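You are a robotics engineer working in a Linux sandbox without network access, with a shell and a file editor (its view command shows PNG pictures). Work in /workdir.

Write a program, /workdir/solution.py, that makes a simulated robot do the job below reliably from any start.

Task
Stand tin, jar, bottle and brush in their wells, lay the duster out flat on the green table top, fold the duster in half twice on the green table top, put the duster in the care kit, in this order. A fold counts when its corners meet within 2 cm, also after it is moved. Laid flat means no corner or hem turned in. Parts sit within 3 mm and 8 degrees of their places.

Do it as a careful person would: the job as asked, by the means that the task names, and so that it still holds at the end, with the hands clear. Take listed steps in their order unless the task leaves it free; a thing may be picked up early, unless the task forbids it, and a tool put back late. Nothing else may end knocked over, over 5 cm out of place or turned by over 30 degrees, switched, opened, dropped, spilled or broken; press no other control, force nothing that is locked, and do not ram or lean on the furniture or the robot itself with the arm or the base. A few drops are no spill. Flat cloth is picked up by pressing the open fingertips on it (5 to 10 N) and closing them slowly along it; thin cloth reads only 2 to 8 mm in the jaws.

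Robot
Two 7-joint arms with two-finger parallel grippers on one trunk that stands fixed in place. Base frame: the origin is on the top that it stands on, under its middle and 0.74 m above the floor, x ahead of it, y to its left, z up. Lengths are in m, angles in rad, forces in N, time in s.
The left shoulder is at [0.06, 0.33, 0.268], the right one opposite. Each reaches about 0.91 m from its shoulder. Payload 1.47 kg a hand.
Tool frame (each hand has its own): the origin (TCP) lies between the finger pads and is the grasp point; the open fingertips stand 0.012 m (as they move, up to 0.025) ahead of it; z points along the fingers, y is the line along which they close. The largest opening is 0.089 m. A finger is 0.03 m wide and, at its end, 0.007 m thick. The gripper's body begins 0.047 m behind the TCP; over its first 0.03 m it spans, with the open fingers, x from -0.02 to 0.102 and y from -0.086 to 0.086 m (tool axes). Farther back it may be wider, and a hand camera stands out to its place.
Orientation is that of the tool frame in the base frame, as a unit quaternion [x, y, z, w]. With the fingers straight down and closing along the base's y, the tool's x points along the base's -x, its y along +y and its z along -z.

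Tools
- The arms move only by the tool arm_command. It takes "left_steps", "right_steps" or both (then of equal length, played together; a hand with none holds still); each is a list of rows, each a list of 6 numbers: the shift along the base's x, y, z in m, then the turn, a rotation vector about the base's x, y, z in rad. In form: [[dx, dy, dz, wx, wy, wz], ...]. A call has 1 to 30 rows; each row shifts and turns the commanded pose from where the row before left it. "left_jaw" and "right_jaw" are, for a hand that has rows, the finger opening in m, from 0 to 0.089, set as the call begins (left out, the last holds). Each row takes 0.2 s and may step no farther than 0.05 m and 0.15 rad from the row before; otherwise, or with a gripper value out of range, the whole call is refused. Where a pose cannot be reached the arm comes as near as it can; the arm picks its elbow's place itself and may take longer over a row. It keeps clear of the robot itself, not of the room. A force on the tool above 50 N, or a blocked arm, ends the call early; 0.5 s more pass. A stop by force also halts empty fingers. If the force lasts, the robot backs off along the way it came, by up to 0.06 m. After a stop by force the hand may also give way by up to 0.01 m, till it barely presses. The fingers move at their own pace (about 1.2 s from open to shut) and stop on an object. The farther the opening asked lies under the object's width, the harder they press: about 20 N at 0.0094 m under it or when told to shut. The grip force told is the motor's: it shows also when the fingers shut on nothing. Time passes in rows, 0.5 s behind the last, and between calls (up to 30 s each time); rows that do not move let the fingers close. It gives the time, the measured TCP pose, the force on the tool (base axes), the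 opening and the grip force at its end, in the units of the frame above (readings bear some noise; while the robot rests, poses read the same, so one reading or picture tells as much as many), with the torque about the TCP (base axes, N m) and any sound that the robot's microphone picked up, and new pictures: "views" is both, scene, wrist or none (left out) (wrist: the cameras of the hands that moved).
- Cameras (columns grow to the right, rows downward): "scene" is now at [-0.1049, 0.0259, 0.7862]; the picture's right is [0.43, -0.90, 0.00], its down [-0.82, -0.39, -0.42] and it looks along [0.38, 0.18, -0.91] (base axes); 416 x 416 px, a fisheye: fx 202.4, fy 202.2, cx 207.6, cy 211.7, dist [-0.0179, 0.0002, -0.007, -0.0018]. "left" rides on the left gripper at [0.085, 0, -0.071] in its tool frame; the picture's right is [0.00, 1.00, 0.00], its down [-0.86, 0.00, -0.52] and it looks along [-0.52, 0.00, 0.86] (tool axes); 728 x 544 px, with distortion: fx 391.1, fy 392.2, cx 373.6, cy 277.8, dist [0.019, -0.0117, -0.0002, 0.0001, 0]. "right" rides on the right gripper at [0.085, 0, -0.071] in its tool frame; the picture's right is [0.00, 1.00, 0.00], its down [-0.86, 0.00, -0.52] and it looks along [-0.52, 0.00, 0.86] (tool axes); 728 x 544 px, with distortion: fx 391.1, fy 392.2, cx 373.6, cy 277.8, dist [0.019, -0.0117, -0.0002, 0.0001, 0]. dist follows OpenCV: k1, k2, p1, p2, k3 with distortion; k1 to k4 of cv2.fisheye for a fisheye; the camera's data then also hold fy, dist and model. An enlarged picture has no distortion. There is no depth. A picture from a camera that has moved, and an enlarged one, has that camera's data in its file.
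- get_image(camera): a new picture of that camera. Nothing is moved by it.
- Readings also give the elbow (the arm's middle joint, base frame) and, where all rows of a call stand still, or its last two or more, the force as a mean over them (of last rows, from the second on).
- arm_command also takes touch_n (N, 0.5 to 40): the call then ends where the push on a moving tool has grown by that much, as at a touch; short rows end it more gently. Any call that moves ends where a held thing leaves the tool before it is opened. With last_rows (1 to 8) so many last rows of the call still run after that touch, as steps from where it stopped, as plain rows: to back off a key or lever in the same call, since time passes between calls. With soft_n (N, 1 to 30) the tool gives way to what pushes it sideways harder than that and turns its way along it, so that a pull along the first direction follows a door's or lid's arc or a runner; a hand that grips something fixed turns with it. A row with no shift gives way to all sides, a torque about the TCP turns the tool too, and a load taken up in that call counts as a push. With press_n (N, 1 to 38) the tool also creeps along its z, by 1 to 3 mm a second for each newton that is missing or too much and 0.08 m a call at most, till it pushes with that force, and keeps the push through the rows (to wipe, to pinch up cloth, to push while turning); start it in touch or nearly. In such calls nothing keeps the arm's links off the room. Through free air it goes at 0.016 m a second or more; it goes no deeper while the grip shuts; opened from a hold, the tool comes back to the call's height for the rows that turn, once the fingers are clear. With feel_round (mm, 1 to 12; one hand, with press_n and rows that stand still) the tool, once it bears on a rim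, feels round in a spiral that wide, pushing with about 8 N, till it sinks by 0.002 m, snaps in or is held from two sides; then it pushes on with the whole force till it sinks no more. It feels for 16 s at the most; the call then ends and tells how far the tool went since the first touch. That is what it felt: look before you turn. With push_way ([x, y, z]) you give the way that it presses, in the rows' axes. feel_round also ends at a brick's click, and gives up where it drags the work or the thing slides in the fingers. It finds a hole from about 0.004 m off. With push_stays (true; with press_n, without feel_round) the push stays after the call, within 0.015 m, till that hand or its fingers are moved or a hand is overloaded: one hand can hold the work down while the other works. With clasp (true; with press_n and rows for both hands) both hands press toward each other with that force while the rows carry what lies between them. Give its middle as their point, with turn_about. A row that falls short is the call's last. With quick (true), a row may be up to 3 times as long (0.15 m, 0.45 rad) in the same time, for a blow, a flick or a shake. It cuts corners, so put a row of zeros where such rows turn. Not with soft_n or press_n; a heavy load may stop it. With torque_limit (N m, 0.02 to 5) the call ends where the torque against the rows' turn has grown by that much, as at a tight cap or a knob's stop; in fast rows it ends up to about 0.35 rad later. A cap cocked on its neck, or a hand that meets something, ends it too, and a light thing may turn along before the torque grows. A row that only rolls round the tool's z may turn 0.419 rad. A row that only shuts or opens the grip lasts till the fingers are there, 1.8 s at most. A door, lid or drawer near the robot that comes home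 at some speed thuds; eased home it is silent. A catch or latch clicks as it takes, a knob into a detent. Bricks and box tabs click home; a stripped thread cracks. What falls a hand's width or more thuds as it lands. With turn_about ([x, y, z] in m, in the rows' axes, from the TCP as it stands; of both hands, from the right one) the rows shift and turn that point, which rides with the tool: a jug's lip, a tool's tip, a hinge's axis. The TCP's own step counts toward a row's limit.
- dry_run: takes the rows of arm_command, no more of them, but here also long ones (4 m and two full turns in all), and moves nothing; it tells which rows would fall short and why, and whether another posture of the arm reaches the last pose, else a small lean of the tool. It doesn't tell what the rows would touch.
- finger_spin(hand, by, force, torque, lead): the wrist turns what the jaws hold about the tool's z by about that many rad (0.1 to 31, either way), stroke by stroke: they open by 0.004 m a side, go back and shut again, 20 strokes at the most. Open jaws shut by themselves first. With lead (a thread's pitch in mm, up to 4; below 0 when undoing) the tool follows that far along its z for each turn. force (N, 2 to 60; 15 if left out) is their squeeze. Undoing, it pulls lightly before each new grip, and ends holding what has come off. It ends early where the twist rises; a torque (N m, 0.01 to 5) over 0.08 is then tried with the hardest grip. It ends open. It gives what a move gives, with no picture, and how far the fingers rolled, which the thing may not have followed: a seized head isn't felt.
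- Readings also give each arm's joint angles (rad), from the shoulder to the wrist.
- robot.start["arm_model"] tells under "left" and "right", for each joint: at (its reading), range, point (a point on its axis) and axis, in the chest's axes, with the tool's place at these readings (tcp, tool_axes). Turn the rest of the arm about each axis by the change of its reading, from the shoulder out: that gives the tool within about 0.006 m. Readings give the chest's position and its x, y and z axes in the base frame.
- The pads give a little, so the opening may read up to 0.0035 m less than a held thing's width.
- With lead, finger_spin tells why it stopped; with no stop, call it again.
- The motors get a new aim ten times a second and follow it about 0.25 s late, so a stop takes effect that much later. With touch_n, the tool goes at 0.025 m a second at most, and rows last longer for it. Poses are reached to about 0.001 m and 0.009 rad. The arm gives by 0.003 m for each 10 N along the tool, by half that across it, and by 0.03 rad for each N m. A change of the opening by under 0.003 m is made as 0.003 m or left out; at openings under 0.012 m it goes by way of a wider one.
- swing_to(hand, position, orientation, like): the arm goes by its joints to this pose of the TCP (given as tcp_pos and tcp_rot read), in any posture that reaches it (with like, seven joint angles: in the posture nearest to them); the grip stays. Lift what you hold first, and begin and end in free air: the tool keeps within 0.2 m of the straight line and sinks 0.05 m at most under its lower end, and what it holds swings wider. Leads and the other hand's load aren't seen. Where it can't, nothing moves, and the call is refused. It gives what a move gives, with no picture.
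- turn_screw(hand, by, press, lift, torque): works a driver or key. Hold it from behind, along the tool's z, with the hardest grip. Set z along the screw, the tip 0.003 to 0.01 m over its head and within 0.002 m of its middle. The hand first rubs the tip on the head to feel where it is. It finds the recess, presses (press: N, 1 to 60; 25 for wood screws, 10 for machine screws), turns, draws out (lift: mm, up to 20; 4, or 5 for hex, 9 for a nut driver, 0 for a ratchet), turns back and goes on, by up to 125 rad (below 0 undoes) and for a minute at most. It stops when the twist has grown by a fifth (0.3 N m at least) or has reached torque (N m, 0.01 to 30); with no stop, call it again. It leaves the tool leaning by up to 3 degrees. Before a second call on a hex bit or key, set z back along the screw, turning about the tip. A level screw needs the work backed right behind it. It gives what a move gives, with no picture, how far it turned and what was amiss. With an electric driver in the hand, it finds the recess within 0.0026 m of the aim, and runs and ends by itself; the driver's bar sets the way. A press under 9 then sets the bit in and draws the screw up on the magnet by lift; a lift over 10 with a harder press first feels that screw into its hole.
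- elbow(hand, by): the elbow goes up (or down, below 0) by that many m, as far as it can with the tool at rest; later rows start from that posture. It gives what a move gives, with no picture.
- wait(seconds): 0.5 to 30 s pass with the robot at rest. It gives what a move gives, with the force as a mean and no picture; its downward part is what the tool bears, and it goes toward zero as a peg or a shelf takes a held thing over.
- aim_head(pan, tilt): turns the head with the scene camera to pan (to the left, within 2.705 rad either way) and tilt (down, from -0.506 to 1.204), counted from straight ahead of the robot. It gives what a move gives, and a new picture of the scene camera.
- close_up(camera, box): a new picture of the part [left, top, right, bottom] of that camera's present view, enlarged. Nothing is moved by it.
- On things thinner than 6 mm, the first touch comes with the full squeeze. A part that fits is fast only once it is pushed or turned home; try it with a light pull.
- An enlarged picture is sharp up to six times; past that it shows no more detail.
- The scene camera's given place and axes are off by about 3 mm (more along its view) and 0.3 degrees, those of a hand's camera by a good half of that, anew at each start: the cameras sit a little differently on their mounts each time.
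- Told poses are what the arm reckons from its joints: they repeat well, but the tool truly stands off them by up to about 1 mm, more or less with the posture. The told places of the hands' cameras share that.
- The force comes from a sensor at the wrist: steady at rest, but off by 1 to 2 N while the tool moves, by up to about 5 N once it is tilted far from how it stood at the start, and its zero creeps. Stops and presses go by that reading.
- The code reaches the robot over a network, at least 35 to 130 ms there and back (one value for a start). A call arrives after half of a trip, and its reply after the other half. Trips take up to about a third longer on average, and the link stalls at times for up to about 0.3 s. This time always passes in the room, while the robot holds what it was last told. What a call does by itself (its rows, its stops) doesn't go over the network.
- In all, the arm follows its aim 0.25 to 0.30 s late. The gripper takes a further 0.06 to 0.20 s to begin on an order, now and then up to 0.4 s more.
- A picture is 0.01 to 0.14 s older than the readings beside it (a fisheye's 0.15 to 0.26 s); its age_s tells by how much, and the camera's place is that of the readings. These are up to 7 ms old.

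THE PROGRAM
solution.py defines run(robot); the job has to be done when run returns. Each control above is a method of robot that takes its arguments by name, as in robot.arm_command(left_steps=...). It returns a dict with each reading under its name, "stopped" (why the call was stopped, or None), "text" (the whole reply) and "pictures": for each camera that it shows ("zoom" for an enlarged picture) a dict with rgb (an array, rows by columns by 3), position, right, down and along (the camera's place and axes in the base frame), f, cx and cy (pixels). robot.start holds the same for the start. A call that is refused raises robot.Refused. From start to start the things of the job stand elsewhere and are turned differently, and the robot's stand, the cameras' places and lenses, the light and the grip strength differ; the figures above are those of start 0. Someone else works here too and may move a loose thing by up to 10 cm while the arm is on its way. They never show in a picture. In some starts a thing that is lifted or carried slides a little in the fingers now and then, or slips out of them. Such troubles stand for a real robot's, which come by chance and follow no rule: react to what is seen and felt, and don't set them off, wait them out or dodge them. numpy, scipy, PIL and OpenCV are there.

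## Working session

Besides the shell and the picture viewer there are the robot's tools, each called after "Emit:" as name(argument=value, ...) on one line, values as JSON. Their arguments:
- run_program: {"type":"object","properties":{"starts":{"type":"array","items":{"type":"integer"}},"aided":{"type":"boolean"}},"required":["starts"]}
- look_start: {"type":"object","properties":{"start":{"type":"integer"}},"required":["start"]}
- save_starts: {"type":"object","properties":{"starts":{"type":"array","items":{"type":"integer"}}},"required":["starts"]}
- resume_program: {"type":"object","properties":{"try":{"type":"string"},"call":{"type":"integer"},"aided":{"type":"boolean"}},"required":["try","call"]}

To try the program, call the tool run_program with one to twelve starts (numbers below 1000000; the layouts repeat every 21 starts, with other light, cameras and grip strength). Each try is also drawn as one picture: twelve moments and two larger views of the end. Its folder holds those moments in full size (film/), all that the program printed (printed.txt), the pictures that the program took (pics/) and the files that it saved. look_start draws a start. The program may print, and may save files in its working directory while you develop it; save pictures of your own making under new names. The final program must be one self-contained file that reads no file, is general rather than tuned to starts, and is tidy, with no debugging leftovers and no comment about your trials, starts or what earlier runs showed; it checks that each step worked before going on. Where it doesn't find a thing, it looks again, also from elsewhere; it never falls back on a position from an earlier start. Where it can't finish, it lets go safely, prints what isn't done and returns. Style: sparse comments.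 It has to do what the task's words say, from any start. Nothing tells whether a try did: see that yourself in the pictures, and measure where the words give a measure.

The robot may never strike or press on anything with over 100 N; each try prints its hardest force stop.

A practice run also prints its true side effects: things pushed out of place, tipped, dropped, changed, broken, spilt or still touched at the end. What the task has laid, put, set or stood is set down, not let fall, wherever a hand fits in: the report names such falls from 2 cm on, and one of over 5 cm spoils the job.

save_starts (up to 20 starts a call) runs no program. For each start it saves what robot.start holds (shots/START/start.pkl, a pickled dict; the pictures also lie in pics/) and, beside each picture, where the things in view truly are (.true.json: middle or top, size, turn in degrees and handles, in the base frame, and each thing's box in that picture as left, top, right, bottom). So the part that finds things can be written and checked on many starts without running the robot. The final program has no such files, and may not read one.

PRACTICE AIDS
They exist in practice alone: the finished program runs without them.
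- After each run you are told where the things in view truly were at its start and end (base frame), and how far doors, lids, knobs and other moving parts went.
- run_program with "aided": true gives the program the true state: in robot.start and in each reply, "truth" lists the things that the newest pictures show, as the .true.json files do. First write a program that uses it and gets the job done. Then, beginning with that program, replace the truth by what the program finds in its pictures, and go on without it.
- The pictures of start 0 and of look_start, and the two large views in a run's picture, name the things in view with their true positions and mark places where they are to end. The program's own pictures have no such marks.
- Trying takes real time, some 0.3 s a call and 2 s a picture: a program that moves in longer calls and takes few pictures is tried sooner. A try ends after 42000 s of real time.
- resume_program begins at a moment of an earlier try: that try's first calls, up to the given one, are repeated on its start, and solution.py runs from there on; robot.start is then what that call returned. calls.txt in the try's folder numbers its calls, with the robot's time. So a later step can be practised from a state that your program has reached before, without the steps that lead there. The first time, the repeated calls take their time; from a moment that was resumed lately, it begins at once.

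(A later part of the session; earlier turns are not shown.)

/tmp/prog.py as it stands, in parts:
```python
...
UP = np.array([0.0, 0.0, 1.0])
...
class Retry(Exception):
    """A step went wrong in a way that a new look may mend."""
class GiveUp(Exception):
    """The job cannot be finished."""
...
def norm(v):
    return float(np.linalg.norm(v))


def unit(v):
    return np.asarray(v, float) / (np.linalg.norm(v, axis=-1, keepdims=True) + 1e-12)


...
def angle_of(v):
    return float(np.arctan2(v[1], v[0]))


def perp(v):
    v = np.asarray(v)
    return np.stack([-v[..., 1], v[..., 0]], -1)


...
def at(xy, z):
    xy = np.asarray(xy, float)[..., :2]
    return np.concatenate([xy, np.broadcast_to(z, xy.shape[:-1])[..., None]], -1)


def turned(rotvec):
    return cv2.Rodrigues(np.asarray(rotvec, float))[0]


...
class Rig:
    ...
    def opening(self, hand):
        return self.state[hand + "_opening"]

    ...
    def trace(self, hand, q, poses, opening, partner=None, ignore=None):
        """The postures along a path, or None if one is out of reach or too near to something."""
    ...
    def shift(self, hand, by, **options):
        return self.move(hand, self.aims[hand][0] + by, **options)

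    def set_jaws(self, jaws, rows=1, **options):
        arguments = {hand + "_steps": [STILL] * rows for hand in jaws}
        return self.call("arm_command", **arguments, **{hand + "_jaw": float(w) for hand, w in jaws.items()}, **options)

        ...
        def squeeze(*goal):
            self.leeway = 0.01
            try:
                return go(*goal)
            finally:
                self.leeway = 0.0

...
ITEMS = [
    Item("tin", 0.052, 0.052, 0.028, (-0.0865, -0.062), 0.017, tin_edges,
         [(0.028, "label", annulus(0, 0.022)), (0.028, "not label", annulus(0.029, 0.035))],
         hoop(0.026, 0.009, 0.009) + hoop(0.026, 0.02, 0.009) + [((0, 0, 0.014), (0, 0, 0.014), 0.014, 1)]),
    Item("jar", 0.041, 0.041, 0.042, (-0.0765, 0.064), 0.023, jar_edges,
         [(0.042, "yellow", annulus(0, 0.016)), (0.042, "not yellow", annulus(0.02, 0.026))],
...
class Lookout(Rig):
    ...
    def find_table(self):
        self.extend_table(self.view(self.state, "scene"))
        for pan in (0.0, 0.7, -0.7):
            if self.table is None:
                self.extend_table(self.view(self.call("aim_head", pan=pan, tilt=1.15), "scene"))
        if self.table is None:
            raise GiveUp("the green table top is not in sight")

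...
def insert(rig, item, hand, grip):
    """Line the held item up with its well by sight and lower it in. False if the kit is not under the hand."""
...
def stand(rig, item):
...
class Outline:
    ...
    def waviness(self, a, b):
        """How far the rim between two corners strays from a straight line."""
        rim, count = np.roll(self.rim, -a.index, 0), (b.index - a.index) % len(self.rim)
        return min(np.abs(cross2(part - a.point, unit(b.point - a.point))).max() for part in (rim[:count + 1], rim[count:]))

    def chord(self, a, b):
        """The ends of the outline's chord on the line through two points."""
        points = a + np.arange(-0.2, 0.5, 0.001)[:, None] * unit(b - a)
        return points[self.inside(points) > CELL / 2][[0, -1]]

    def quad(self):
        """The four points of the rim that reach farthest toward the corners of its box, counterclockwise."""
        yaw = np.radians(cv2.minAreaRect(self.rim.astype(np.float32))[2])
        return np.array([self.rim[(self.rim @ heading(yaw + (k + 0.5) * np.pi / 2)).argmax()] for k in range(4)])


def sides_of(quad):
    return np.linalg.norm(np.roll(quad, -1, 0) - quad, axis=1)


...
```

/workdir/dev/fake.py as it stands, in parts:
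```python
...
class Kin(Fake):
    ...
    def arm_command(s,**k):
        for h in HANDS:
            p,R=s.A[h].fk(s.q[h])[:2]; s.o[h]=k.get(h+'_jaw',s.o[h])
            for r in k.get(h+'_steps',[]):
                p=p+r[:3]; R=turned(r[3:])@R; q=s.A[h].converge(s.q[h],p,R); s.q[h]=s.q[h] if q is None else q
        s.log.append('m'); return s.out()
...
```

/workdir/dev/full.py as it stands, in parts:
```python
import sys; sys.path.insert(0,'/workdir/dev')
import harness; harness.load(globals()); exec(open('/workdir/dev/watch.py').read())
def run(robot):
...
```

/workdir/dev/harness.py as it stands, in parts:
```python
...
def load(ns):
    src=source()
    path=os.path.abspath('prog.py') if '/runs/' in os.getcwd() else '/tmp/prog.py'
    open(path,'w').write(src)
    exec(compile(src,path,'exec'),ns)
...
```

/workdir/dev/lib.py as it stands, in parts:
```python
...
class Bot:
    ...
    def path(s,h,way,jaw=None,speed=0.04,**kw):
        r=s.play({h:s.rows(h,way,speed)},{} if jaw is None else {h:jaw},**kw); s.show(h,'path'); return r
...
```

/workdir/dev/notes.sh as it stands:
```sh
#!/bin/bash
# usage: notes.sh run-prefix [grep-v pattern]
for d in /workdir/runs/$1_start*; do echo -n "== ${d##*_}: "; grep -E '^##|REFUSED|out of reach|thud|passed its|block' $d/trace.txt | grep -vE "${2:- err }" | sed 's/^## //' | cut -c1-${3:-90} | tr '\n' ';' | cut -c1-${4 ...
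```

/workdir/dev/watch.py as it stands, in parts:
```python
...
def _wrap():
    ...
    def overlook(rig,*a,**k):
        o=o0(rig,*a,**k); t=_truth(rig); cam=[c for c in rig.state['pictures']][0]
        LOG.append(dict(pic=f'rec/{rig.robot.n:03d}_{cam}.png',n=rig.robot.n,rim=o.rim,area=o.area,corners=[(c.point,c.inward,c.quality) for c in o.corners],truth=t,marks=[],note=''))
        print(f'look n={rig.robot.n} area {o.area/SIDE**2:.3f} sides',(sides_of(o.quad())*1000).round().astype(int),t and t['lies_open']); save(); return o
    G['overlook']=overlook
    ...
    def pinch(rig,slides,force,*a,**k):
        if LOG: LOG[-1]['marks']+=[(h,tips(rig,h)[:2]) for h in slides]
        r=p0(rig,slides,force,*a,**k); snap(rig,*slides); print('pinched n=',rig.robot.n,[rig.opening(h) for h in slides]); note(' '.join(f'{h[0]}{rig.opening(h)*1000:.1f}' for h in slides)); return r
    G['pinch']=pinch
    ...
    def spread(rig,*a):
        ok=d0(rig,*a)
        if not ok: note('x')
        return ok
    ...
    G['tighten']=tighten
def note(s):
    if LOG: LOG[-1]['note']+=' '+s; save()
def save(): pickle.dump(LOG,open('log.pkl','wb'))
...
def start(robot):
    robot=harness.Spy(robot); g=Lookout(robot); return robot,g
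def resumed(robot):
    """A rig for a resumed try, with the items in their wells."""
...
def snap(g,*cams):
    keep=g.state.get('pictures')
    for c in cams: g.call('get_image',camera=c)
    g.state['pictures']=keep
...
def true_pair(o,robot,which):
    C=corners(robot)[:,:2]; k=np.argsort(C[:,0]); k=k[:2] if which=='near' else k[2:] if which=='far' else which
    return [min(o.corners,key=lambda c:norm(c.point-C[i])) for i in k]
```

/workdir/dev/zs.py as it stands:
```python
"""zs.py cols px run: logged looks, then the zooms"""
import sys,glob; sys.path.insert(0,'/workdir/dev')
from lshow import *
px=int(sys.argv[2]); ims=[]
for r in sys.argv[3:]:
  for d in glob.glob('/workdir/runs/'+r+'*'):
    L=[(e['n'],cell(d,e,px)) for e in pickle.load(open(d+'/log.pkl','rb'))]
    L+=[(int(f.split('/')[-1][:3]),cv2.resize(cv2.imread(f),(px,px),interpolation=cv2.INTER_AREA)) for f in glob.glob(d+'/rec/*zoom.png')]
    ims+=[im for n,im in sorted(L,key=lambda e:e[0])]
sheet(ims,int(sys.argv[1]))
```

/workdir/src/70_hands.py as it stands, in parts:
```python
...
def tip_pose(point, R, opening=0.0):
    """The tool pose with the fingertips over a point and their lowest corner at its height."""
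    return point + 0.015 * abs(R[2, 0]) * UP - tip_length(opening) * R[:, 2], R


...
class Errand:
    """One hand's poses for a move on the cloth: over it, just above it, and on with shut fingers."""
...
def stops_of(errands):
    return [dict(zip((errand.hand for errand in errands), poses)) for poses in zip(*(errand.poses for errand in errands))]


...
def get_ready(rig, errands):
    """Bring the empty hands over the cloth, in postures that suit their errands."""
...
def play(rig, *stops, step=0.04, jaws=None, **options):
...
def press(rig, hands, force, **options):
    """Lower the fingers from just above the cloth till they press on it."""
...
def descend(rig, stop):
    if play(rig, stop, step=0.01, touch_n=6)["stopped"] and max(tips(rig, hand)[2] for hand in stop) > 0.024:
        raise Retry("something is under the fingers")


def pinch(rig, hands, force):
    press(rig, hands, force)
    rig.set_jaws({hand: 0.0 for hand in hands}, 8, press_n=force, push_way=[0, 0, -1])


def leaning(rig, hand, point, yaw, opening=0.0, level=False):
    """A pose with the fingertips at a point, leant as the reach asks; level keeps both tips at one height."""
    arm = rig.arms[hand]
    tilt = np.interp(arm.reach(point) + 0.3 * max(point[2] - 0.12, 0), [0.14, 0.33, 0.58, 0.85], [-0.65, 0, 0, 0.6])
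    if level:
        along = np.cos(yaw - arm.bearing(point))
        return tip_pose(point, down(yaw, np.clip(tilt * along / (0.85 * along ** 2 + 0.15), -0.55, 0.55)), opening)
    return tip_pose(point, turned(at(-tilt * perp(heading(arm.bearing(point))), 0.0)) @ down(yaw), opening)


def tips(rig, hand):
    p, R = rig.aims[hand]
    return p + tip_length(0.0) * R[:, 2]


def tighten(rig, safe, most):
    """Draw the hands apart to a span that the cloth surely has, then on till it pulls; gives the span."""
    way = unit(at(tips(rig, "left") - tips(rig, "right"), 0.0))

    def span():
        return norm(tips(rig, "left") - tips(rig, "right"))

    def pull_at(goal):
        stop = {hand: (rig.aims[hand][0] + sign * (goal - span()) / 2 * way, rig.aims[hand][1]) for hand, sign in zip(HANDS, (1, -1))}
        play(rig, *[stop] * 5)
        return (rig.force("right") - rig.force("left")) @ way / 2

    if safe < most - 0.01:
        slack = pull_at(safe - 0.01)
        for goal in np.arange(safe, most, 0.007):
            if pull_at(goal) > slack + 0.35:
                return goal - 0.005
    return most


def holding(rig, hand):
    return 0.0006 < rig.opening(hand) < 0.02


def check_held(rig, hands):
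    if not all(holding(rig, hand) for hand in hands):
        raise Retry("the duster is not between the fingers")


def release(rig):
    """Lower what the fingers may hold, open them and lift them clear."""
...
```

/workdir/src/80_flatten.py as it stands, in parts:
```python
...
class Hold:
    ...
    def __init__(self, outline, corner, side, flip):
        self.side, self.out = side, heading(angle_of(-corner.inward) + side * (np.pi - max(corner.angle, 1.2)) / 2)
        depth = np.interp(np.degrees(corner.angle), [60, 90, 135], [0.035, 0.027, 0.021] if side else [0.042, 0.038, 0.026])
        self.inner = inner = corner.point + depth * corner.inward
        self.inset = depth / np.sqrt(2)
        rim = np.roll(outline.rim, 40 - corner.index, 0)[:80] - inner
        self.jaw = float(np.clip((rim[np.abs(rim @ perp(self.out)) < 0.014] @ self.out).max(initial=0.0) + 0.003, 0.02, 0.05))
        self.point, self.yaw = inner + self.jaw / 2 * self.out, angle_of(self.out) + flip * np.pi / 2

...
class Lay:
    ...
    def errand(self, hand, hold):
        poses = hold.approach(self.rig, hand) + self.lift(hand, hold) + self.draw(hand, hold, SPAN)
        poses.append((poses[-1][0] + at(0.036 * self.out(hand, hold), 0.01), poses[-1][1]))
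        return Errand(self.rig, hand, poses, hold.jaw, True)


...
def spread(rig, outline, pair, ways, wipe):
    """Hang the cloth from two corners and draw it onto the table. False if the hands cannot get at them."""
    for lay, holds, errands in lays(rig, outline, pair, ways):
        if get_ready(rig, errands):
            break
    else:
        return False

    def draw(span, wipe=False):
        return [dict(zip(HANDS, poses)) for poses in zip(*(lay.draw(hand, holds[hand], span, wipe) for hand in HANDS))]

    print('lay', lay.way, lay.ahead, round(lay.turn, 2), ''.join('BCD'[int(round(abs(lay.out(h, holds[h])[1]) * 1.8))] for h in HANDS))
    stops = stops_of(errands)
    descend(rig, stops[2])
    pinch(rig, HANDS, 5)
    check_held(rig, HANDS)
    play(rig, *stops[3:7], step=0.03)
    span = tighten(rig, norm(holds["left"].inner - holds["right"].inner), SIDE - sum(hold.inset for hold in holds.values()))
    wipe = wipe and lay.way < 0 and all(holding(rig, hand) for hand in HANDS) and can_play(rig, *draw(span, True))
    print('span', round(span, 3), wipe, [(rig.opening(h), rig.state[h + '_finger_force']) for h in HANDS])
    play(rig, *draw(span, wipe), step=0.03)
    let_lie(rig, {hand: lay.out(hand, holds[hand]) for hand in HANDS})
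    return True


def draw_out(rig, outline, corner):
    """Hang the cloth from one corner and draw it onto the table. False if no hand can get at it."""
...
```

```bash
cd /workdir; python - <<'EOF'
import re,glob,collections
for f in sorted(glob.glob('/workdir/runs/0[2-5]*/trace.txt'))[-22:]:
    L=[l for l in open(f) if l.startswith('[')]; out=[]
    for i,l in enumerate(L):
        if "press_n" in l and "_jaw': 0.0" in l.replace("0.0,","0.0 ").replace("0.0}","0.0 "):
            prev=dict((h,float(o)) for h,o in re.findall(r' ([LR]) n=\d+ .*?o=([\d.]+)/',L[i-1]))
            out+=[f"{h}{prev.get(h,0)*1000:.0f}>{float(o)*1000:.1f}/{float(F):.0f}" for h,o,F in re.findall(r' ([LR]) n=\d+ .*?o=([\d.]+)/([\d.]+)',l)]
    if out: print(f.split('/')[-2][:3]+f.split('start')[-1][:2],' '.join(out[:11]))
EOF
grep -A14 '^\[15 ' runs/056_start4/trace.txt | grep -v '^      q' | head -3 | cut -c1-400; grep -h '^      >' runs/05[2-6]*/trace.txt | sed -E 's/[-0-9.]+/N/g' | sort | uniq -c | sort -rn | head -8 | cut -c1-260
```

```text
0460/ L40>2.0/20 L40>2.0/20 R38>0.0/16 L52>3.3/19 R52>2.0/20 L40>9.2/20 R40>2.4/20 L40>2.0/19 R40>2.9/3 L40>1.1/0 R40>2.0/20
0462/ L40>2.0/24 L40>2.0/7 R39>2.8/3 L40>2.0/24 R40>2.4/2 L41>2.0/24 R40>2.8/6 L40>2.4/5 R40>2.8/3 L40>2.8/4 R40>3.2/11
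0463/ L40>2.0/28 L40>2.0/28 R38>1.2/4 L52>2.3/8 R53>6.4/7 L40>2.0/5 R40>2.0/28 L40>2.3/12 R40>2.0/28 L41>2.3/3 R40>7.5/22
0464/ L40>2.7/3 L39>2.7/20 R39>4.8/2 L40>1.7/20 R40>9.2/19 L40>2.0/20 R40>2.4/8 L41>2.0/7 R40>2.4/2 L40>0.0/17 R40>2.7/7
0473/ L40>3.2/3 L40>10.4/28 R39>2.0/28 L40>2.0/28 R40>2.0/28 L40>2.0/28 R40>2.9/7 L41>2.9/27 R40>7.5/22 L40>2.0/28 L41>2.0/28
0474/ L40>2.7/3 L40>2.4/20 R39>1.7/20 L40>0.0/17 R40>2.0/20 L52>2.0/20 R52>2.0/6 L40>2.4/20 R41>2.4/7 L40>0.7/20 R39>2.4/20
0475/ L40>2.5/8 L40>1.4/28 R37>2.5/27 L40>2.2/28 R41>2.9/28 L40>2.9/5 R40>2.9/28 L40>2.5/8 R40>2.9/28 L41>2.5/9 L40>3.6/7
0483/ L40>3.2/4 L41>4.0/28 R39>2.0/28 L40>7.2/24 R40>2.9/7
0484/ L40>2.4/20 L40>2.0/20 L40>5.4/4 R39>6.1/3 L40>4.1/8 R40>2.4/5 L40>1.4/20 R39>1.7/20 L39>4.1/4 R40>2.4/20 L40>2.7/8
0485/ L40>3.2/9 L40>2.2/27 L40>1.4/28 R37>2.9/4 L40>2.2/28 R40>0.0/21 L53>2.2/28 R52>9.7/23 L40>2.5/28 R40>2.5/6 L40>2.2/4
04919 L35>1.6/26 L34>2.9/5 L34>3.8/6 L35>6.7/20 L35>3.5/9 L34>2.6/4 L34>1.6/26 L34>2.6/5 L34>2.9/6 L34>2.9/26 L34>1.9/26
0494/ L34>3.1/20 L34>2.0/7 L34>2.7/4 R34>4.8/5 L34>2.4/4 R34>2.0/20 L34>1.7/20 R34>0.0/16 L46>2.0/20 R46>2.0/6 L34>2.0/3
0495/ L35>2.5/9 L35>2.5/10 R34>2.9/9 L35>2.2/3 R34>1.4/28 L35>2.2/28 R34>2.9/28 L46>2.2/27 R46>2.5/7 L34>0.0/23 R35>2.5/5
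0514/ L45>9.2/19 R46>2.4/3
0524/ L40>4.1/4 R39>2.0/20 L2>50.0/0 R2>50.3/1
0532/ L36>2.0/24 R36>4.4/6 L2>45.6/2 R2>45.6/0 L36>2.0/3 R36>1.2/24 L40>2.4/4 R40>2.0/23 L2>44.8/0 R2>45.6/1 L40>2.8/6
0542/ L33>1.6/23 R33>0.0/18 L42>2.0/23 R40>2.4/10 L17>1.6/24 R17>2.8/24 L23>1.6/24 R24>1.6/24
0554/ L29>2.4/8 R22>1.4/2
0564/ L29>1.7/20 R22>1.4/1
[15 t=523.9 42s] arm_command {'left_jaw': 0.0, 'right_jaw': 0.0, 'press_n': 5, 'push_way': [0, 0, -1]} L n=8 p=[0.2139, 0.2652, 0.03] F=[-0.8, -0.4, 5.2] o=0.0017/19.6 R n=8 p=[0.2076, 0.0221, 0.026] F=[0.0, -1.0, 7.5] o=0.0014/1.3
[16 t=None 43s] get_image {'camera': 'left'}
      cloth [[0.196, -0.002, 0.0], [0.187, 0.262, 0.006], [0.465, 0.293, 0.001], [0.424, 0.061, 0.001]] open 0.91 top 0.019 {}
```

```bash
cd /workdir; grep -n "press_n" runs/056_start4/calls.txt | tail -3 | cut -c1-120; tail -24 runs/056_start4/calls.txt | head -4 | cut -c1-160; cat > solution.py <<'EOF'
def run(robot):
    S=[[0.0]*6]
    def go(tag,n=1,**k):
        r=robot.arm_command(right_steps=S*n,**k); print(tag,r['clock'],r['right_opening'],r['right_finger_force'])
    P=dict(press_n=5,push_way=[0,0,-1])
    go('none'); go('again',right_jaw=0.0); go('again5',5,right_jaw=0.0,**P)
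    go('0.005',4,right_jaw=0.005,**P); go('0',5,right_jaw=0.0,**P)
    go('0.005',4,right_jaw=0.005,**P); go('0',5,right_jaw=0.0,**P)
EOF
```

```text
307 516.8 s arm_command
308 523.9 s arm_command
309 524.0 s get_image
310 524.1 s get_image
```

Emit:
resume_program(try="056_start4", call=308)

```text
start 4: the program ran to its end; ended at 535 s after 7 calls; force stops 0; side effects: care cloth is still touched; picture: runs/057_start4/film.png
truly, at the start (base frame, m): care kit middle [0.46, -0.238, 0.015], turned 89.0 degrees; horsehair brush middle [0.238, -0.107, 0.018], turned 162.0 degrees; balm tin middle [0.263, -0.349, 0.014], turned -115.0 degrees; wax jar middle [0.166, -0.18, 0.021], turned 34.0 degrees; lotion bottle middle [0.327, 0.007, 0.042], turned 154.0 degrees; duster middle [0.32, 0.21, 0.016], its own corners [[0.358, 0.094, 0.001], [0.325, 0.194, 0.001], [0.223, 0.299, 0.001], [0.392, 0.233, 0.001]], 25% lying open; green table top top [0.25, 0.012, 0.0], turned 0.0 degrees; care kit top [0.461, -0.188, 0.005], turned 89.0 degrees
truly, at the end (base frame, m): care kit middle [0.46, -0.238, 0.015], turned 89.0 degrees; wax jar middle [0.395, -0.314, 0.033], turned -23.0 degrees; duster middle [0.327, 0.141, 0.002], its own corners [[0.196, -0.002, 0.001], [0.187, 0.262, 0.006], [0.465, 0.293, 0.001], [0.424, 0.061, 0.001]], 90% lying open; green table top top [0.25, 0.012, 0.0], turned 0.0 degrees; care kit top [0.461, -0.188, 0.005], turned 89.0 degrees
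none 524.7 0.0014 0.9
again 525.6 0.0014 1.0
again5 527.2 0.0014 1.2
0.005 528.7 0.0044 0.0
0 530.7 0.0007 19.5
0.005 532.9 0.0041 0.0
0 534.7 0.0007 20.0
```

```bash
cd /workdir; cat $(ls -d runs/* | tail -1)/printed.txt
```

```text
none 524.7 0.0014 0.9
again 525.6 0.0014 1.0
again5 527.2 0.0014 1.2
0.005 528.7 0.0044 0.0
0 530.7 0.0007 19.5
0.005 532.9 0.0041 0.0
0 534.7 0.0007 20.0
```

```bash
cd /workdir; python - <<'EOF'
s=open('src/70_hands.py').read()
a=s.index('def pinch('); b=s.index('def leaning(')
s=s[:a]+'''def pinch(rig, hands, force):
    """Gather cloth between the pressing fingers. Only a last close from a narrow gap brings the full squeeze."""
    press(rig, hands, force)
    for _ in range(3):
        rig.set_jaws({hand: 0.005 for hand in hands}, 5, press_n=force, push_way=[0, 0, -1])
        rig.set_jaws({hand: 0.0 for hand in hands}, 4, press_n=force, push_way=[0, 0, -1])
        hands = [hand for hand in hands if rig.state[hand + "_finger_force"] < 12 and rig.opening(hand) < 0.005]
        if not hands:
            return


'''+s[b:]
s=s.replace("play(rig, *[stop] * 5)","play(rig, stop)").replace("slack + 0.35:\n                return goal - 0.005","slack + 0.9:\n                return goal - 0.008").replace("0.0006 < rig.opening(hand)","0.0003 < rig.opening(hand)")
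open('src/70_hands.py','w').write(s)
s=open('dev/watch.py').read()
s=s.replace("{rig.opening(h)*1000:.1f}' for","{rig.opening(h)*1000:.1f}'+'w'*(rig.state[h+'_finger_force']<12) for").replace("snap(rig,*slides); ","")
open('dev/watch.py','w').write(s)
EOF
cat > solution.py <<'EOF'
import sys; sys.path.insert(0,'/workdir/dev')
import harness; harness.load(globals()); exec(open('/workdir/dev/watch.py').read())
def run(robot):
    robot,g=resumed(robot); g.berth=0.008; g.cloth=np.array([[0.4,0.13]])
    for w,ways,wipe in (((0,1),(-1,),True),('near',(1,),False),('far',(-1,),False),('near',(-1,),False)):
        o=overlook(g); note(f'{w}{ways[0]}')
        try: spread(g,o,true_pair(o,robot,w),ways,wipe)
        except Retry as e: note(str(e)[:25]); release(g)
    overlook(g)
EOF
```

```text
(no output)
```

Emit:
resume_program(try="049_start4", call=293, aided=true)

```text
start 4: the program ran to its end; ended at 624 s after 65 calls; force stops 0; side effects: none; picture: runs/058_start4/film.png
truly, at the start (base frame, m): care kit middle [0.46, -0.238, 0.015], turned 89.0 degrees; horsehair brush middle [0.238, -0.107, 0.018], turned 162.0 degrees; balm tin middle [0.263, -0.349, 0.014], turned -115.0 degrees; wax jar middle [0.166, -0.18, 0.021], turned 34.0 degrees; lotion bottle middle [0.327, 0.007, 0.042], turned 154.0 degrees; duster middle [0.32, 0.21, 0.016], its own corners [[0.358, 0.094, 0.001], [0.325, 0.194, 0.001], [0.223, 0.299, 0.001], [0.392, 0.233, 0.001]], 25% lying open; green table top top [0.25, 0.012, 0.0], turned 0.0 degrees; care kit top [0.461, -0.188, 0.005], turned 89.0 degrees
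truly, at the end (base frame, m): care kit middle [0.46, -0.238, 0.015], turned 89.0 degrees; horsehair brush middle [0.457, -0.337, 0.03], turned 179.0 degrees; balm tin middle [0.521, -0.327, 0.026], turned -112.0 degrees; wax jar middle [0.395, -0.314, 0.033], turned -23.0 degrees; lotion bottle middle [0.392, -0.36, 0.054], turned 11.0 degrees; duster middle [0.394, 0.135, 0.002], its own corners [[0.257, -0.015, 0.005], [0.257, 0.252, 0.001], [0.531, 0.288, 0.001], [0.543, 0.0, 0.001]], 95% lying open; green table top top [0.25, 0.012, 0.0], turned 0.0 degrees; care kit top [0.461, -0.188, 0.005], turned 89.0 degrees
```

```bash
cd /workdir; dev/notes.sh 058 "look|pinched" 100 900; python dev/zs.py 5 280 058
```

```text
== start4: lay -1 -1.0 -0.05 DB;span 0.249 True [(0.0017, 19.9), (0.0007, 19.6)];lay -1 1.0 -0.02 BB;lay -1 -1.0 -0.03 DB;
```

View /workdir/viz/m.png

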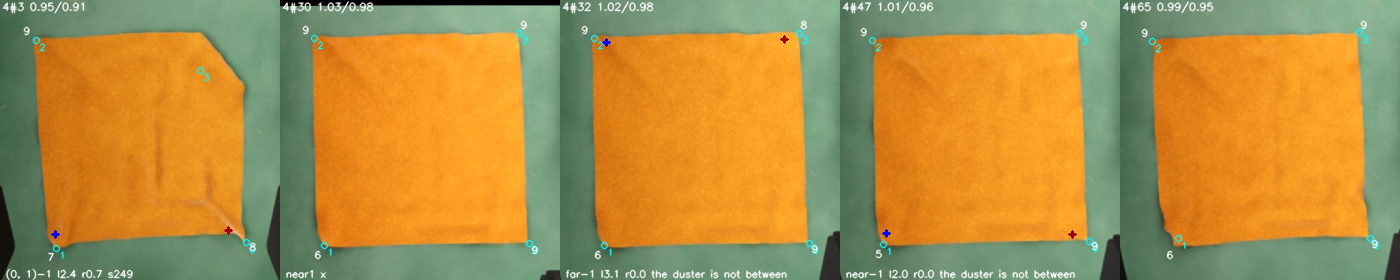

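```bash
cd /workdir; cat > dev/pin.py <<'EOF'
def hem_test(g,o,tests,hand='right',sides=(2,1,3)):
    Q=o.quad(); Q=np.array(sorted(Q,key=lambda p:angle_of(p-o.centre)%(2*np.pi)))
    spots=[(k,t) for k in sides for t in (0.14,0.38,0.62,0.86)]
    for (k,t),(outer,inner,roll,force) in zip(spots,tests):
        a,b=Q[k],Q[(k+1)%4]; out=-perp(unit(b-a)); p=a+t*(b-a); p=o.chord(p-0.1*out,p)[1]
        jaw=inner-outer; c=p-(inner+outer)/2*out
        for flip in (1,-1):
            R=leaning(g,hand,at(c,0.0),angle_of(out)+flip*np.pi/2,jaw,True)[1]; R=turned(roll*at(perp(out),0.0))@R
            E=[Errand(g,hand,[tip_pose(at(c,z),R,jaw) for z in (0.04,0.006,0.03)],jaw)]
            if get_ready(g,E): break
        else: print('T skip',k,t); continue
        descend(g,stops_of(E)[2]); pinch(g,[hand],force); print(f'T {k} {t} outer {outer} inner {inner} roll {roll} F {force} -> {g.opening(hand)*1000:.1f}')
        g.set_jaws({hand:jaw},4); g.shift(hand,0.05*UP)
EOF
cat > solution.py <<'EOF'
import sys; sys.path.insert(0,'/workdir/dev')
import harness; harness.load(globals()); exec(open('/workdir/dev/watch.py').read()); exec(open('/workdir/dev/pin.py').read())
def run(robot):
    robot,g=resumed(robot); g.berth=0.008; g.cloth=np.array([[0.4,0.13]]); o=overlook(g)
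    T=[(-0.003,0.02,0,5),(-0.003,0.02,0.03,5),(-0.003,0.02,0.06,5),(0.005,0.025,0,5),(-0.003,0.02,0,9),(-0.003,0.028,0.03,5)]
    hem_test(g,o,T+T[::-1]); overlook(g)
EOF
```

```text
(no output)
```

Emit:
resume_program(try="058_start4", call=323, aided=true)

```text
start 4: the program ran to its end; ended at 741 s after 98 calls; force stops 0; side effects: none; picture: runs/059_start4/film.png
truly, at the start (base frame, m): care kit middle [0.46, -0.238, 0.015], turned 89.0 degrees; horsehair brush middle [0.238, -0.107, 0.018], turned 162.0 degrees; balm tin middle [0.263, -0.349, 0.014], turned -115.0 degrees; wax jar middle [0.166, -0.18, 0.021], turned 34.0 degrees; lotion bottle middle [0.327, 0.007, 0.042], turned 154.0 degrees; duster middle [0.32, 0.21, 0.016], its own corners [[0.358, 0.094, 0.001], [0.325, 0.194, 0.001], [0.223, 0.299, 0.001], [0.392, 0.233, 0.001]], 25% lying open; green table top top [0.25, 0.012, 0.0], turned 0.0 degrees; care kit top [0.461, -0.188, 0.005], turned 89.0 degrees
truly, at the end (base frame, m): care kit middle [0.46, -0.238, 0.015], turned 89.0 degrees; horsehair brush middle [0.457, -0.337, 0.03], turned 179.0 degrees; balm tin middle [0.521, -0.327, 0.026], turned -112.0 degrees; wax jar middle [0.395, -0.314, 0.033], turned -23.0 degrees; lotion bottle middle [0.392, -0.36, 0.054], turned 11.0 degrees; duster middle [0.388, 0.131, 0.002], its own corners [[0.245, -0.014, 0.005], [0.246, 0.264, 0.001], [0.532, 0.278, 0.002], [0.535, -0.01, 0.001]], 96% lying open; green table top top [0.25, 0.012, 0.0], turned 0.0 degrees; care kit top [0.461, -0.188, 0.005], turned 89.0 degrees
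```

```bash
cd /workdir; grep '^## T' runs/059*/trace.txt; python dev/zs.py 2 420 059
```

```text
## T 2 0.14 outer -0.003 inner 0.02 roll 0 F 5 -> 0.0
## T 2 0.38 outer -0.003 inner 0.02 roll 0.03 F 5 -> 0.0
## T 2 0.62 outer -0.003 inner 0.02 roll 0.06 F 5 -> 0.0
## T 2 0.86 outer 0.005 inner 0.025 roll 0 F 5 -> 0.0
## T skip 1 0.14
## T skip 1 0.38
## T 1 0.62 outer -0.003 inner 0.028 roll 0.03 F 5 -> 2.0
## T 1 0.86 outer -0.003 inner 0.02 roll 0 F 9 -> 0.7
## T 3 0.14 outer 0.005 inner 0.025 roll 0 F 5 -> 0.0
## T 3 0.38 outer -0.003 inner 0.02 roll 0.06 F 5 -> 0.3
## T 3 0.62 outer -0.003 inner 0.02 roll 0.03 F 5 -> 0.7
## T 3 0.86 outer -0.003 inner 0.02 roll 0 F 5 -> 0.0
```

View /workdir/viz/m.png

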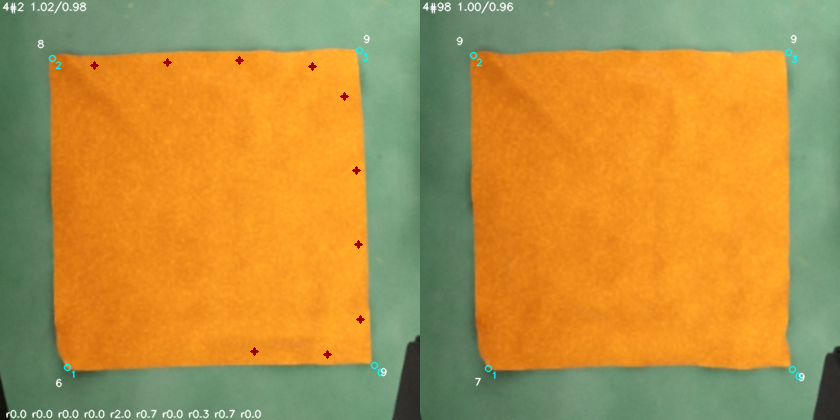

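```bash
cd /workdir; python - <<'EOF'
s=open('src/70_hands.py').read()
a=s.index('def leaning(')
s=s[:a]+'''def take_up(rig, errands, force, tries=3):
    """Go down and pinch; fingers that come up empty try again from a wider gap."""
    for attempt in range(tries):
        stop, jaws = stops_of(errands)[2], {errand.hand: min(errand.jaw + 0.012 * attempt, 0.089) for errand in errands}
        if attempt:
            play(rig, {hand: (p + 0.008 * UP, R) for hand, (p, R) in stop.items()})
            rig.set_jaws(jaws)
        descend(rig, stop)
        pinch(rig, list(stop), force + 1.5 * attempt)
        errands = [errand for errand in errands if not holding(rig, errand.hand)]
        if not errands:
            return
    raise Retry("the duster is not between the fingers")


'''+s[a:]
s=s.replace('''def check_held(rig, hands):
    if not all(holding(rig, hand) for hand in hands):
        raise Retry("the duster is not between the fingers")


''','').replace("0.0003 < rig.opening(hand)","0.0004 < rig.opening(hand)")
open('src/70_hands.py','w').write(s)
s=open('src/80_flatten.py').read()
s=s.replace('''    descend(rig, stops[2])
    pinch(rig, HANDS, 5)
    check_held(rig, HANDS)
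''','''    take_up(rig, errands, 6)
''').replace('''            descend(rig, stops[2])
            pinch(rig, [hand], 5)
            check_held(rig, [hand])
''','''            take_up(rig, errands, 6)
''').replace("[0.035, 0.027, 0.021] if side else [0.042, 0.038, 0.026]","[0.038, 0.032, 0.026] if side else [0.042, 0.039, 0.028]")
s+='''def promise(outline, a, b, held):
    """How likely two corners of the outline are neighbouring corners of the cloth, or lead to them."""
    distance = norm(a.point - b.point)
    fit = np.interp(distance, [0.13, 0.22, SIDE - 0.02, SIDE + 0.012, SIDE + 0.04], [0.0, 0.5, 1.0, 1.0, 0.0])
    novelty = (1.0, 0.9, 0.2)[sum(any(norm(corner.point - point) < 0.06 for point in held) for corner in (a, b))]
    return a.quality * b.quality * novelty * fit * np.interp(outline.waviness(a, b), [0.008, 0.03], [1.0, 0.7])


def shortfalls(outline):
    """How far each of the four corners stays behind the point where its hems would meet."""
    quad, rim, found = outline.quad(), outline.rim, []
    for k, point in enumerate(quad):
        normals, offsets = [], []
        for step in (1, -1):
            along = unit(quad[(k + step) % 4] - point)
            hem = rim[(np.abs((rim - point) @ along - 0.085) < 0.045) & (np.abs((rim - point) @ perp(along)) < 0.04)]
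            if len(hem) < 20:
                return np.ones(4)
            normals.append(np.linalg.svd(hem - hem.mean(0), full_matrices=False)[2][1])
            offsets.append(normals[-1] @ hem.mean(0))
        out = unit(point - outline.centre)
        found.append(np.linalg.lstsq(normals, offsets, rcond=None)[0] @ out - (rim @ out).max())
    return np.array(found)


def lies_flat(outline, patience):
    return outline.area > (1.0 - 0.006 * patience) * SIDE ** 2 and sides_of(outline.quad()).min() > SIDE - 0.016 \\
        and shortfalls(outline).max() < 0.009 + 0.001 * patience


def lay_anew(rig, outline, held, one_handed):
    """Hang the cloth from its best corners and lay it down; gives the points where it was let go."""
    share = outline.area / SIDE ** 2
    pairs = [(promise(outline, *pair, held * (share < 0.75)) * rig.chance.uniform(0.85, 1.0), pair)
             for pair in itertools.combinations(outline.corners, 2)]
    pairs = [pair for score, pair in sorted(pairs, key=lambda entry: -entry[0]) if score > 0]
    ways = (-1, 1) if share > 0.55 or rig.chance.random() < 0.5 else (1, -1)
    if not one_handed and any(spread(rig, outline, pair, ways, share > 0.55) for pair in pairs[:5]):
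        return [tips(rig, hand)[:2] for hand in HANDS]
    corners = sorted(outline.corners, key=lambda corner: -corner.quality ** 2 * norm(corner.point - outline.centre)
                     * rig.chance.uniform(0.8, 1.0))
    any(draw_out(rig, outline, corner) for corner in corners)
    return []


def flatten(rig):
    """Gives the outline of the duster, laid flat."""
    best, stalls, held, near_misses = 0.0, 0, [], 0
    for _ in range(16):
        try:
            outline = overlook(rig)
            share = outline.area / SIDE ** 2
            if lies_flat(outline, min(near_misses, 4)):
                return outline
            near_misses += share > 0.97
            best, stalls = (share, 0) if share > best + 0.05 else (best, stalls + 1)
            held = lay_anew(rig, outline, held, share < 0.28 or stalls > 3 and share < 0.6)
            best *= bool(held)
        except Retry as trouble:
            print(trouble)
            release(rig)
    raise GiveUp("the duster is not laid flat")


'''
open('src/80_flatten.py','w').write(s)
s=open('dev/watch.py').read()
s=s.replace('''        ok=d0(rig,*a)
        if not ok: note('x')''','''        ok=d0(rig,*a)
        if not ok: note('x')''').replace("LOG.append(dict(pic=","LOG.append(dict(kit=rig.kit,table=rig.table,mask=np.packbits(o.mask),grid=(o.grid[0,0],o.mask.shape),pic=")
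s=s.replace("t and t['lies_open']); save()","t and t['lies_open'],(shortfalls(o)*1000).round() if o.area>0.9*SIDE**2 else ''); save()")
s=s.replace("def note(s):","""_p=print
def print(*a):
    _p(*a)
    if a[0]=='lay': note(('F' if a[1]>0 else 'N')+('=' if a[1]==a[2] else 'f')+a[4])
    elif a[0]=='span': note('W'*bool(a[2])+'!'*(min(v[0] for v in a[3])<0.0004))
    elif isinstance(a[0],Retry): note('['+str(a[0])[4:16]+']')
def note(s):""")
open('dev/watch.py','w').write(s)
EOF
cp dev/full.py solution.py; python -c "
import sys; sys.path.insert(0,'dev'); import harness; ns={}; harness.load(ns); print('ok')"
```

```text
ok
```

Emit:
run_program(starts=[0,1,3,5,8,19], aided=true)

```text
start 0: the program crashed; ended at 151 s after 96 calls; force stops 0; side effects: none; picture: runs/060_start0/film.png
truly, at the start (base frame, m): care kit middle [0.475, -0.272, 0.015], turned 90.0 degrees; horsehair brush middle [0.245, -0.115, 0.018], turned 24.0 degrees; balm tin middle [0.222, 0.001, 0.014], turned -157.0 degrees; wax jar middle [0.261, -0.302, 0.021], turned -78.0 degrees; lotion bottle middle [0.315, -0.152, 0.042], turned -2.0 degrees; duster middle [0.33, 0.166, 0.022], its own corners [[0.363, 0.05, 0.003], [0.333, 0.152, 0.001], [0.224, 0.227, 0.001], [0.368, 0.131, 0.039]], 19% lying open; green table top top [0.25, 0.012, 0.0], turned 0.0 degrees; care kit top [0.475, -0.221, 0.005], turned 90.0 degrees
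truly, at the end (base frame, m): care kit middle [0.475, -0.272, 0.015], turned 90.0 degrees; horsehair brush middle [0.473, -0.37, 0.03], turned -180.0 degrees; balm tin middle [0.536, -0.359, 0.026], turned 139.0 degrees; wax jar middle [0.411, -0.348, 0.033], turned -69.0 degrees; lotion bottle middle [0.409, -0.394, 0.054], turned -127.0 degrees; duster middle [0.33, 0.166, 0.022], its own corners [[0.363, 0.05, 0.003], [0.333, 0.152, 0.001], [0.224, 0.227, 0.001], [0.368, 0.131, 0.039]], 19% lying open; green table top top [0.25, 0.012, 0.0], turned 0.0 degrees; care kit top [0.475, -0.221, 0.005], turned 90.0 degrees
Traceback (most recent call last):
  File "solution.py", line 8, in run
    flatten(g); print('FLAT n=',robot.n)
    ~~~~~~~^^^
  File "/workdir/runs/060_start0/prog.py", line 1727, in flatten
    held = lay_anew(rig, outline, held, share < 0.28 or stalls > 3 and share < 0.6)
  File "/workdir/runs/060_start0/prog.py", line 1704, in lay_anew
    pairs = [(promise(outline, *pair, held * (share < 0.75)) * rig.chance.uniform(0.85, 1.0), pair)
                                      ~~~~~^~~~~~~~~~~~~~~~
TypeError: can't multiply sequence by non-int of type 'numpy.bool'

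start 1: the program ran to its end; ended at 327 s after 208 calls; force stops 0; side effects: none; picture: runs/060_start1/film.png
truly, at the start (base frame, m): care kit middle [0.402, -0.195, 0.015], turned 93.0 degrees; horsehair brush middle [0.241, -0.336, 0.018], turned 10.0 degrees; balm tin middle [0.185, -0.089, 0.014], turned 56.0 degrees; wax jar middle [0.176, -0.27, 0.021], turned 160.0 degrees; lotion bottle middle [0.192, -0.184, 0.042], turned -40.0 degrees; duster middle [0.291, 0.143, 0.018], its own corners [[0.34, 0.034, 0.001], [0.328, 0.132, 0.005], [0.19, 0.223, 0.001], [0.312, 0.133, 0.045]], 19% lying open; green table top top [0.2, 0.062, 0.0], turned 0.0 degrees; care kit top [0.399, -0.145, 0.005], turned 93.0 degrees
truly, at the end (base frame, m): care kit middle [0.402, -0.195, 0.015], turned 93.0 degrees; horsehair brush middle [0.187, -0.087, 0.017], turned -60.0 degrees; balm tin middle [0.469, -0.279, 0.026], turned -5.0 degrees; wax jar middle [0.343, -0.275, 0.033], turned 119.0 degrees; lotion bottle middle [0.343, -0.322, 0.054], turned -174.0 degrees; duster middle [0.291, 0.143, 0.018], its own corners [[0.34, 0.034, 0.001], [0.328, 0.132, 0.005], [0.19, 0.223, 0.001], [0.312, 0.133, 0.045]], 19% lying open; green table top top [0.2, 0.062, 0.0], turned 0.0 degrees; care kit top [0.399, -0.145, 0.005], turned 93.0 degrees

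start 3: the program crashed; ended at 152 s after 100 calls; force stops 0; side effects: none; picture: runs/060_start3/film.png
truly, at the start (base frame, m): care kit middle [0.478, -0.285, 0.015], turned 89.0 degrees; horsehair brush middle [0.211, -0.127, 0.018], turned -79.0 degrees; balm tin middle [0.377, -0.03, 0.014], turned -121.0 degrees; lotion bottle middle [0.291, -0.199, 0.042], turned 61.0 degrees; duster middle [0.306, 0.143, 0.02], its own corners [[0.325, 0.021, 0.005], [0.303, 0.137, 0.001], [0.211, 0.233, 0.001], [0.363, 0.126, 0.019]], 19% lying open; green table top top [0.25, 0.012, 0.0], turned 0.0 degrees; care kit top [0.479, -0.235, 0.005], turned 89.0 degrees
truly, at the end (base frame, m): care kit middle [0.478, -0.285, 0.015], turned 89.0 degrees; horsehair brush middle [0.476, -0.384, 0.03], turned 0.0 degrees; balm tin middle [0.539, -0.373, 0.026], turned -164.0 degrees; wax jar middle [0.414, -0.361, 0.033], turned 135.0 degrees; lotion bottle middle [0.411, -0.407, 0.054], turned -59.0 degrees; duster middle [0.306, 0.143, 0.02], its own corners [[0.325, 0.021, 0.005], [0.303, 0.137, 0.001], [0.211, 0.233, 0.001], [0.363, 0.126, 0.019]], 19% lying open; green table top top [0.25, 0.012, 0.0], turned 0.0 degrees; care kit top [0.479, -0.235, 0.005], turned 89.0 degrees
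Traceback (most recent call last):
  File "solution.py", line 8, in run
    flatten(g); print('FLAT n=',robot.n)
    ~~~~~~~^^^
  File "/workdir/runs/060_start3/prog.py", line 1727, in flatten
    held = lay_anew(rig, outline, held, share < 0.28 or stalls > 3 and share < 0.6)
  File "/workdir/runs/060_start3/prog.py", line 1704, in lay_anew
    pairs = [(promise(outline, *pair, held * (share < 0.75)) * rig.chance.uniform(0.85, 1.0), pair)
                                      ~~~~~^~~~~~~~~~~~~~~~
TypeError: can't multiply sequence by non-int of type 'numpy.bool'

start 5: the program crashed; ended at 135 s after 103 calls; force stops 0; side effects: none; picture: runs/060_start5/film.png
truly, at the start (base frame, m): care kit middle [0.451, -0.152, 0.015], turned 96.0 degrees; horsehair brush middle [0.203, -0.195, 0.018], turned -158.0 degrees; balm tin middle [0.214, 0.024, 0.014], turned 112.0 degrees; wax jar middle [0.287, -0.357, 0.021], turned 123.0 degrees; lotion bottle middle [0.178, -0.054, 0.042], turned 41.0 degrees; duster middle [0.343, 0.28, 0.02], its own corners [[0.384, 0.165, 0.001], [0.379, 0.273, 0.003], [0.252, 0.386, 0.001], [0.374, 0.253, 0.051]], 19% lying open; green table top top [0.25, 0.062, 0.0], turned 0.0 degrees; care kit top [0.446, -0.101, 0.005], turned 96.0 degrees
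truly, at the end (base frame, m): care kit middle [0.451, -0.152, 0.015], turned 96.0 degrees; horsehair brush middle [0.461, -0.25, 0.03], turned -174.0 degrees; balm tin middle [0.522, -0.231, 0.026], turned 51.0 degrees; wax jar middle [0.395, -0.234, 0.033], turned 136.0 degrees; lotion bottle middle [0.398, -0.28, 0.054], turned 70.0 degrees; duster middle [0.343, 0.28, 0.02], its own corners [[0.384, 0.165, 0.001], [0.379, 0.273, 0.003], [0.252, 0.386, 0.001], [0.374, 0.253, 0.051]], 19% lying open; green table top top [0.25, 0.062, 0.0], turned 0.0 degrees; care kit top [0.446, -0.101, 0.005], turned 96.0 degrees
Traceback (most recent call last):
  File "solution.py", line 8, in run
    flatten(g); print('FLAT n=',robot.n)
    ~~~~~~~^^^
  File "/workdir/runs/060_start5/prog.py", line 1727, in flatten
    held = lay_anew(rig, outline, held, share < 0.28 or stalls > 3 and share < 0.6)
  File "/workdir/runs/060_start5/prog.py", line 1704, in lay_anew
    pairs = [(promise(outline, *pair, held * (share < 0.75)) * rig.chance.uniform(0.85, 1.0), pair)
                                      ~~~~~^~~~~~~~~~~~~~~~
TypeError: can't multiply sequence by non-int of type 'numpy.bool'

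start 8: the program crashed; ended at 196 s after 119 calls; force stops 0; side effects: none; picture: runs/060_start8/film.png
truly, at the start (base frame, m): care kit middle [0.401, -0.145, 0.015], turned 92.0 degrees; horsehair brush middle [0.06, -0.122, 0.018], turned -6.0 degrees; balm tin middle [0.199, -0.009, 0.014], turned -31.0 degrees; wax jar middle [0.256, -0.354, 0.021], turned 6.0 degrees; lotion bottle middle [0.183, -0.138, 0.042], turned 7.0 degrees; duster middle [0.3, 0.184, 0.02], its own corners [[0.373, 0.084, 0.003], [0.319, 0.184, 0.001], [0.181, 0.221, 0.001], [0.344, 0.189, 0.048]], 20% lying open; green table top top [0.2, 0.062, 0.0], turned 0.0 degrees; care kit top [0.4, -0.095, 0.005], turned 92.0 degrees
truly, at the end (base frame, m): care kit middle [0.401, -0.145, 0.015], turned 92.0 degrees; horsehair brush middle [0.403, -0.244, 0.03], turned 2.0 degrees; balm tin middle [0.466, -0.23, 0.026], turned -89.0 degrees; wax jar middle [0.341, -0.224, 0.033], turned 14.0 degrees; lotion bottle middle [0.34, -0.269, 0.054], turned 45.0 degrees; duster middle [0.3, 0.184, 0.02], its own corners [[0.373, 0.084, 0.003], [0.319, 0.184, 0.001], [0.181, 0.221, 0.001], [0.344, 0.189, 0.048]], 20% lying open; green table top top [0.2, 0.062, 0.0], turned 0.0 degrees; care kit top [0.4, -0.095, 0.005], turned 92.0 degrees
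Traceback (most recent call last):
  File "solution.py", line 8, in run
    flatten(g); print('FLAT n=',robot.n)
    ~~~~~~~^^^
  File "/workdir/runs/060_start8/prog.py", line 1727, in flatten
    held = lay_anew(rig, outline, held, share < 0.28 or stalls > 3 and share < 0.6)
  File "/workdir/runs/060_start8/prog.py", line 1704, in lay_anew
    pairs = [(promise(outline, *pair, held * (share < 0.75)) * rig.chance.uniform(0.85, 1.0), pair)
                                      ~~~~~^~~~~~~~~~~~~~~~
TypeError: can't multiply sequence by non-int of type 'numpy.bool'

start 19: the program crashed; ended at 213 s after 143 calls; force stops 0; side effects: none; picture: runs/060_start19/film.png
truly, at the start (base frame, m): care kit middle [0.36, -0.107, 0.015], turned 89.0 degrees; horsehair brush middle [0.258, -0.338, 0.018], turned -15.0 degrees; balm tin middle [0.168, -0.026, 0.014], turned -109.0 degrees; wax jar middle [0.357, -0.313, 0.021], turned 19.0 degrees; lotion bottle middle [0.049, -0.231, 0.042], turned 32.0 degrees; duster middle [0.296, 0.181, 0.02], its own corners [[0.314, 0.057, 0.003], [0.33, 0.171, 0.001], [0.196, 0.26, 0.001], [0.356, 0.162, 0.026]], 21% lying open; green table top top [0.2, 0.062, 0.0], turned 0.0 degrees; care kit top [0.361, -0.056, 0.005], turned 89.0 degrees
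truly, at the end (base frame, m): care kit middle [0.36, -0.107, 0.015], turned 89.0 degrees; horsehair brush middle [0.358, -0.205, 0.03], turned 179.0 degrees; balm tin middle [0.421, -0.194, 0.026], turned 145.0 degrees; wax jar middle [0.296, -0.182, 0.033], turned 32.0 degrees; lotion bottle middle [0.292, -0.228, 0.054], turned 9.0 degrees; duster middle [0.296, 0.181, 0.02], its own corners [[0.314, 0.057, 0.003], [0.33, 0.171, 0.001], [0.196, 0.26, 0.001], [0.356, 0.162, 0.026]], 21% lying open; green table top top [0.2, 0.062, 0.0], turned 0.0 degrees; care kit top [0.361, -0.056, 0.005], turned 89.0 degrees
Traceback (most recent call last):
  File "solution.py", line 8, in run
    flatten(g); print('FLAT n=',robot.n)
    ~~~~~~~^^^
  File "/workdir/runs/060_start19/prog.py", line 1727, in flatten
    held = lay_anew(rig, outline, held, share < 0.28 or stalls > 3 and share < 0.6)
  File "/workdir/runs/060_start19/prog.py", line 1704, in lay_anew
    pairs = [(promise(outline, *pair, held * (share < 0.75)) * rig.chance.uniform(0.85, 1.0), pair)
                                      ~~~~~^~~~~~~~~~~~~~~~
TypeError: can't multiply sequence by non-int of type 'numpy.bool'
```

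```bash
cd /workdir; sed -i 's/promise(outline, \*pair, held \* (share < 0.75))/promise(outline, *pair, held if share < 0.75 else [])/' src/80_flatten.py
cat > dev/full.py <<'EOF'
import sys; sys.path.insert(0,'/workdir/dev')
import harness,traceback; harness.load(globals()); exec(open('/workdir/dev/watch.py').read())
def run(robot):
    robot,g=start(robot); g.find_table()
    try:
        for item in ITEMS: stand(g,item)
        print('items done n=',robot.n); robot.tag='cloth'; g.berth=0.008
        flatten(g); print('FLAT n=',robot.n)
    except GiveUp as e: print('GIVEUP',e)
    except Exception: print('CRASH',traceback.format_exc()[-400:].replace('\n',' '))
EOF
dev/notes.sh 060 " err |depth|mount|look n" 60 700; grep -n "## " runs/060_start1/trace.txt | grep -vE " err |depth" | sed -n '5,9p'
```

```text
== start0: took tin right 1.12 0.0 0.074;took jar right -0.16 -0.15 0.063;took bottle right 0.61 0.0 0.056;took brush right 1.98 0.0 0.056;items done n= 93;

== start1: took tin right 1.11 0.0 0.074;took jar right 0.78 -0.45 0.063;took jar right 1.11 0.0 0.063;took bottle right 0.84 -0.15 0.056;took brush right 4.89 -0.45 0.056;took brush right 0.93 0.0 0.056;the brush slipped from the fingers;the brush or the kit is not in sight;the brush or the kit is not in sight;the brush or the kit is not in sight;the brush or the kit is not in sight;the brush or the kit is not in sight;the brush or the kit is not in sight;GIVEUP the brush is not in its well;

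== start19: took tin right 1.83 0.0 0.074;took jar right -0.24 0.0 0.063;took bottle right 1.97 -0.45 0.056;took bottle right 1.15 0.0 0.056;the brush is not between the fingers;the brush is not between the fingers;took brush right 4.45 -0.6 0.056;took brush right -0.03 0.0 0.056;items done n= 140;

== start3: took tin right 0.76 0.0 0.074;took jar right -0.27 -0.15 0.063;took bottle right 0.51 0.0 0.056;took brush right 0.2 0.0 0.056;items done n= 97;

== start5: took tin right 1.16 0.0 0.074;took jar right -0.12 0.0 0.063;took bottle right 1.16 0.0 0.056;took brush right 1.95 -0.15 0.056;items done n= 100;

== start8: the tin is not between the fingers;took tin right 1.03 0.0 0.074;took jar right -0.12 -0.15 0.063;took bottle right 1.0 0.0 0.056;took brush right 4.6 0.2 0.056;took brush right 6.2 0.0 0.056;items done n= 116;

147:## took bottle right 0.84 -0.15 0.056
190:## took brush right 4.89 -0.45 0.056
216:## took brush right 0.93 0.0 0.056
222:## the brush slipped from the fingers
248:## the brush or the kit is not in sight
```

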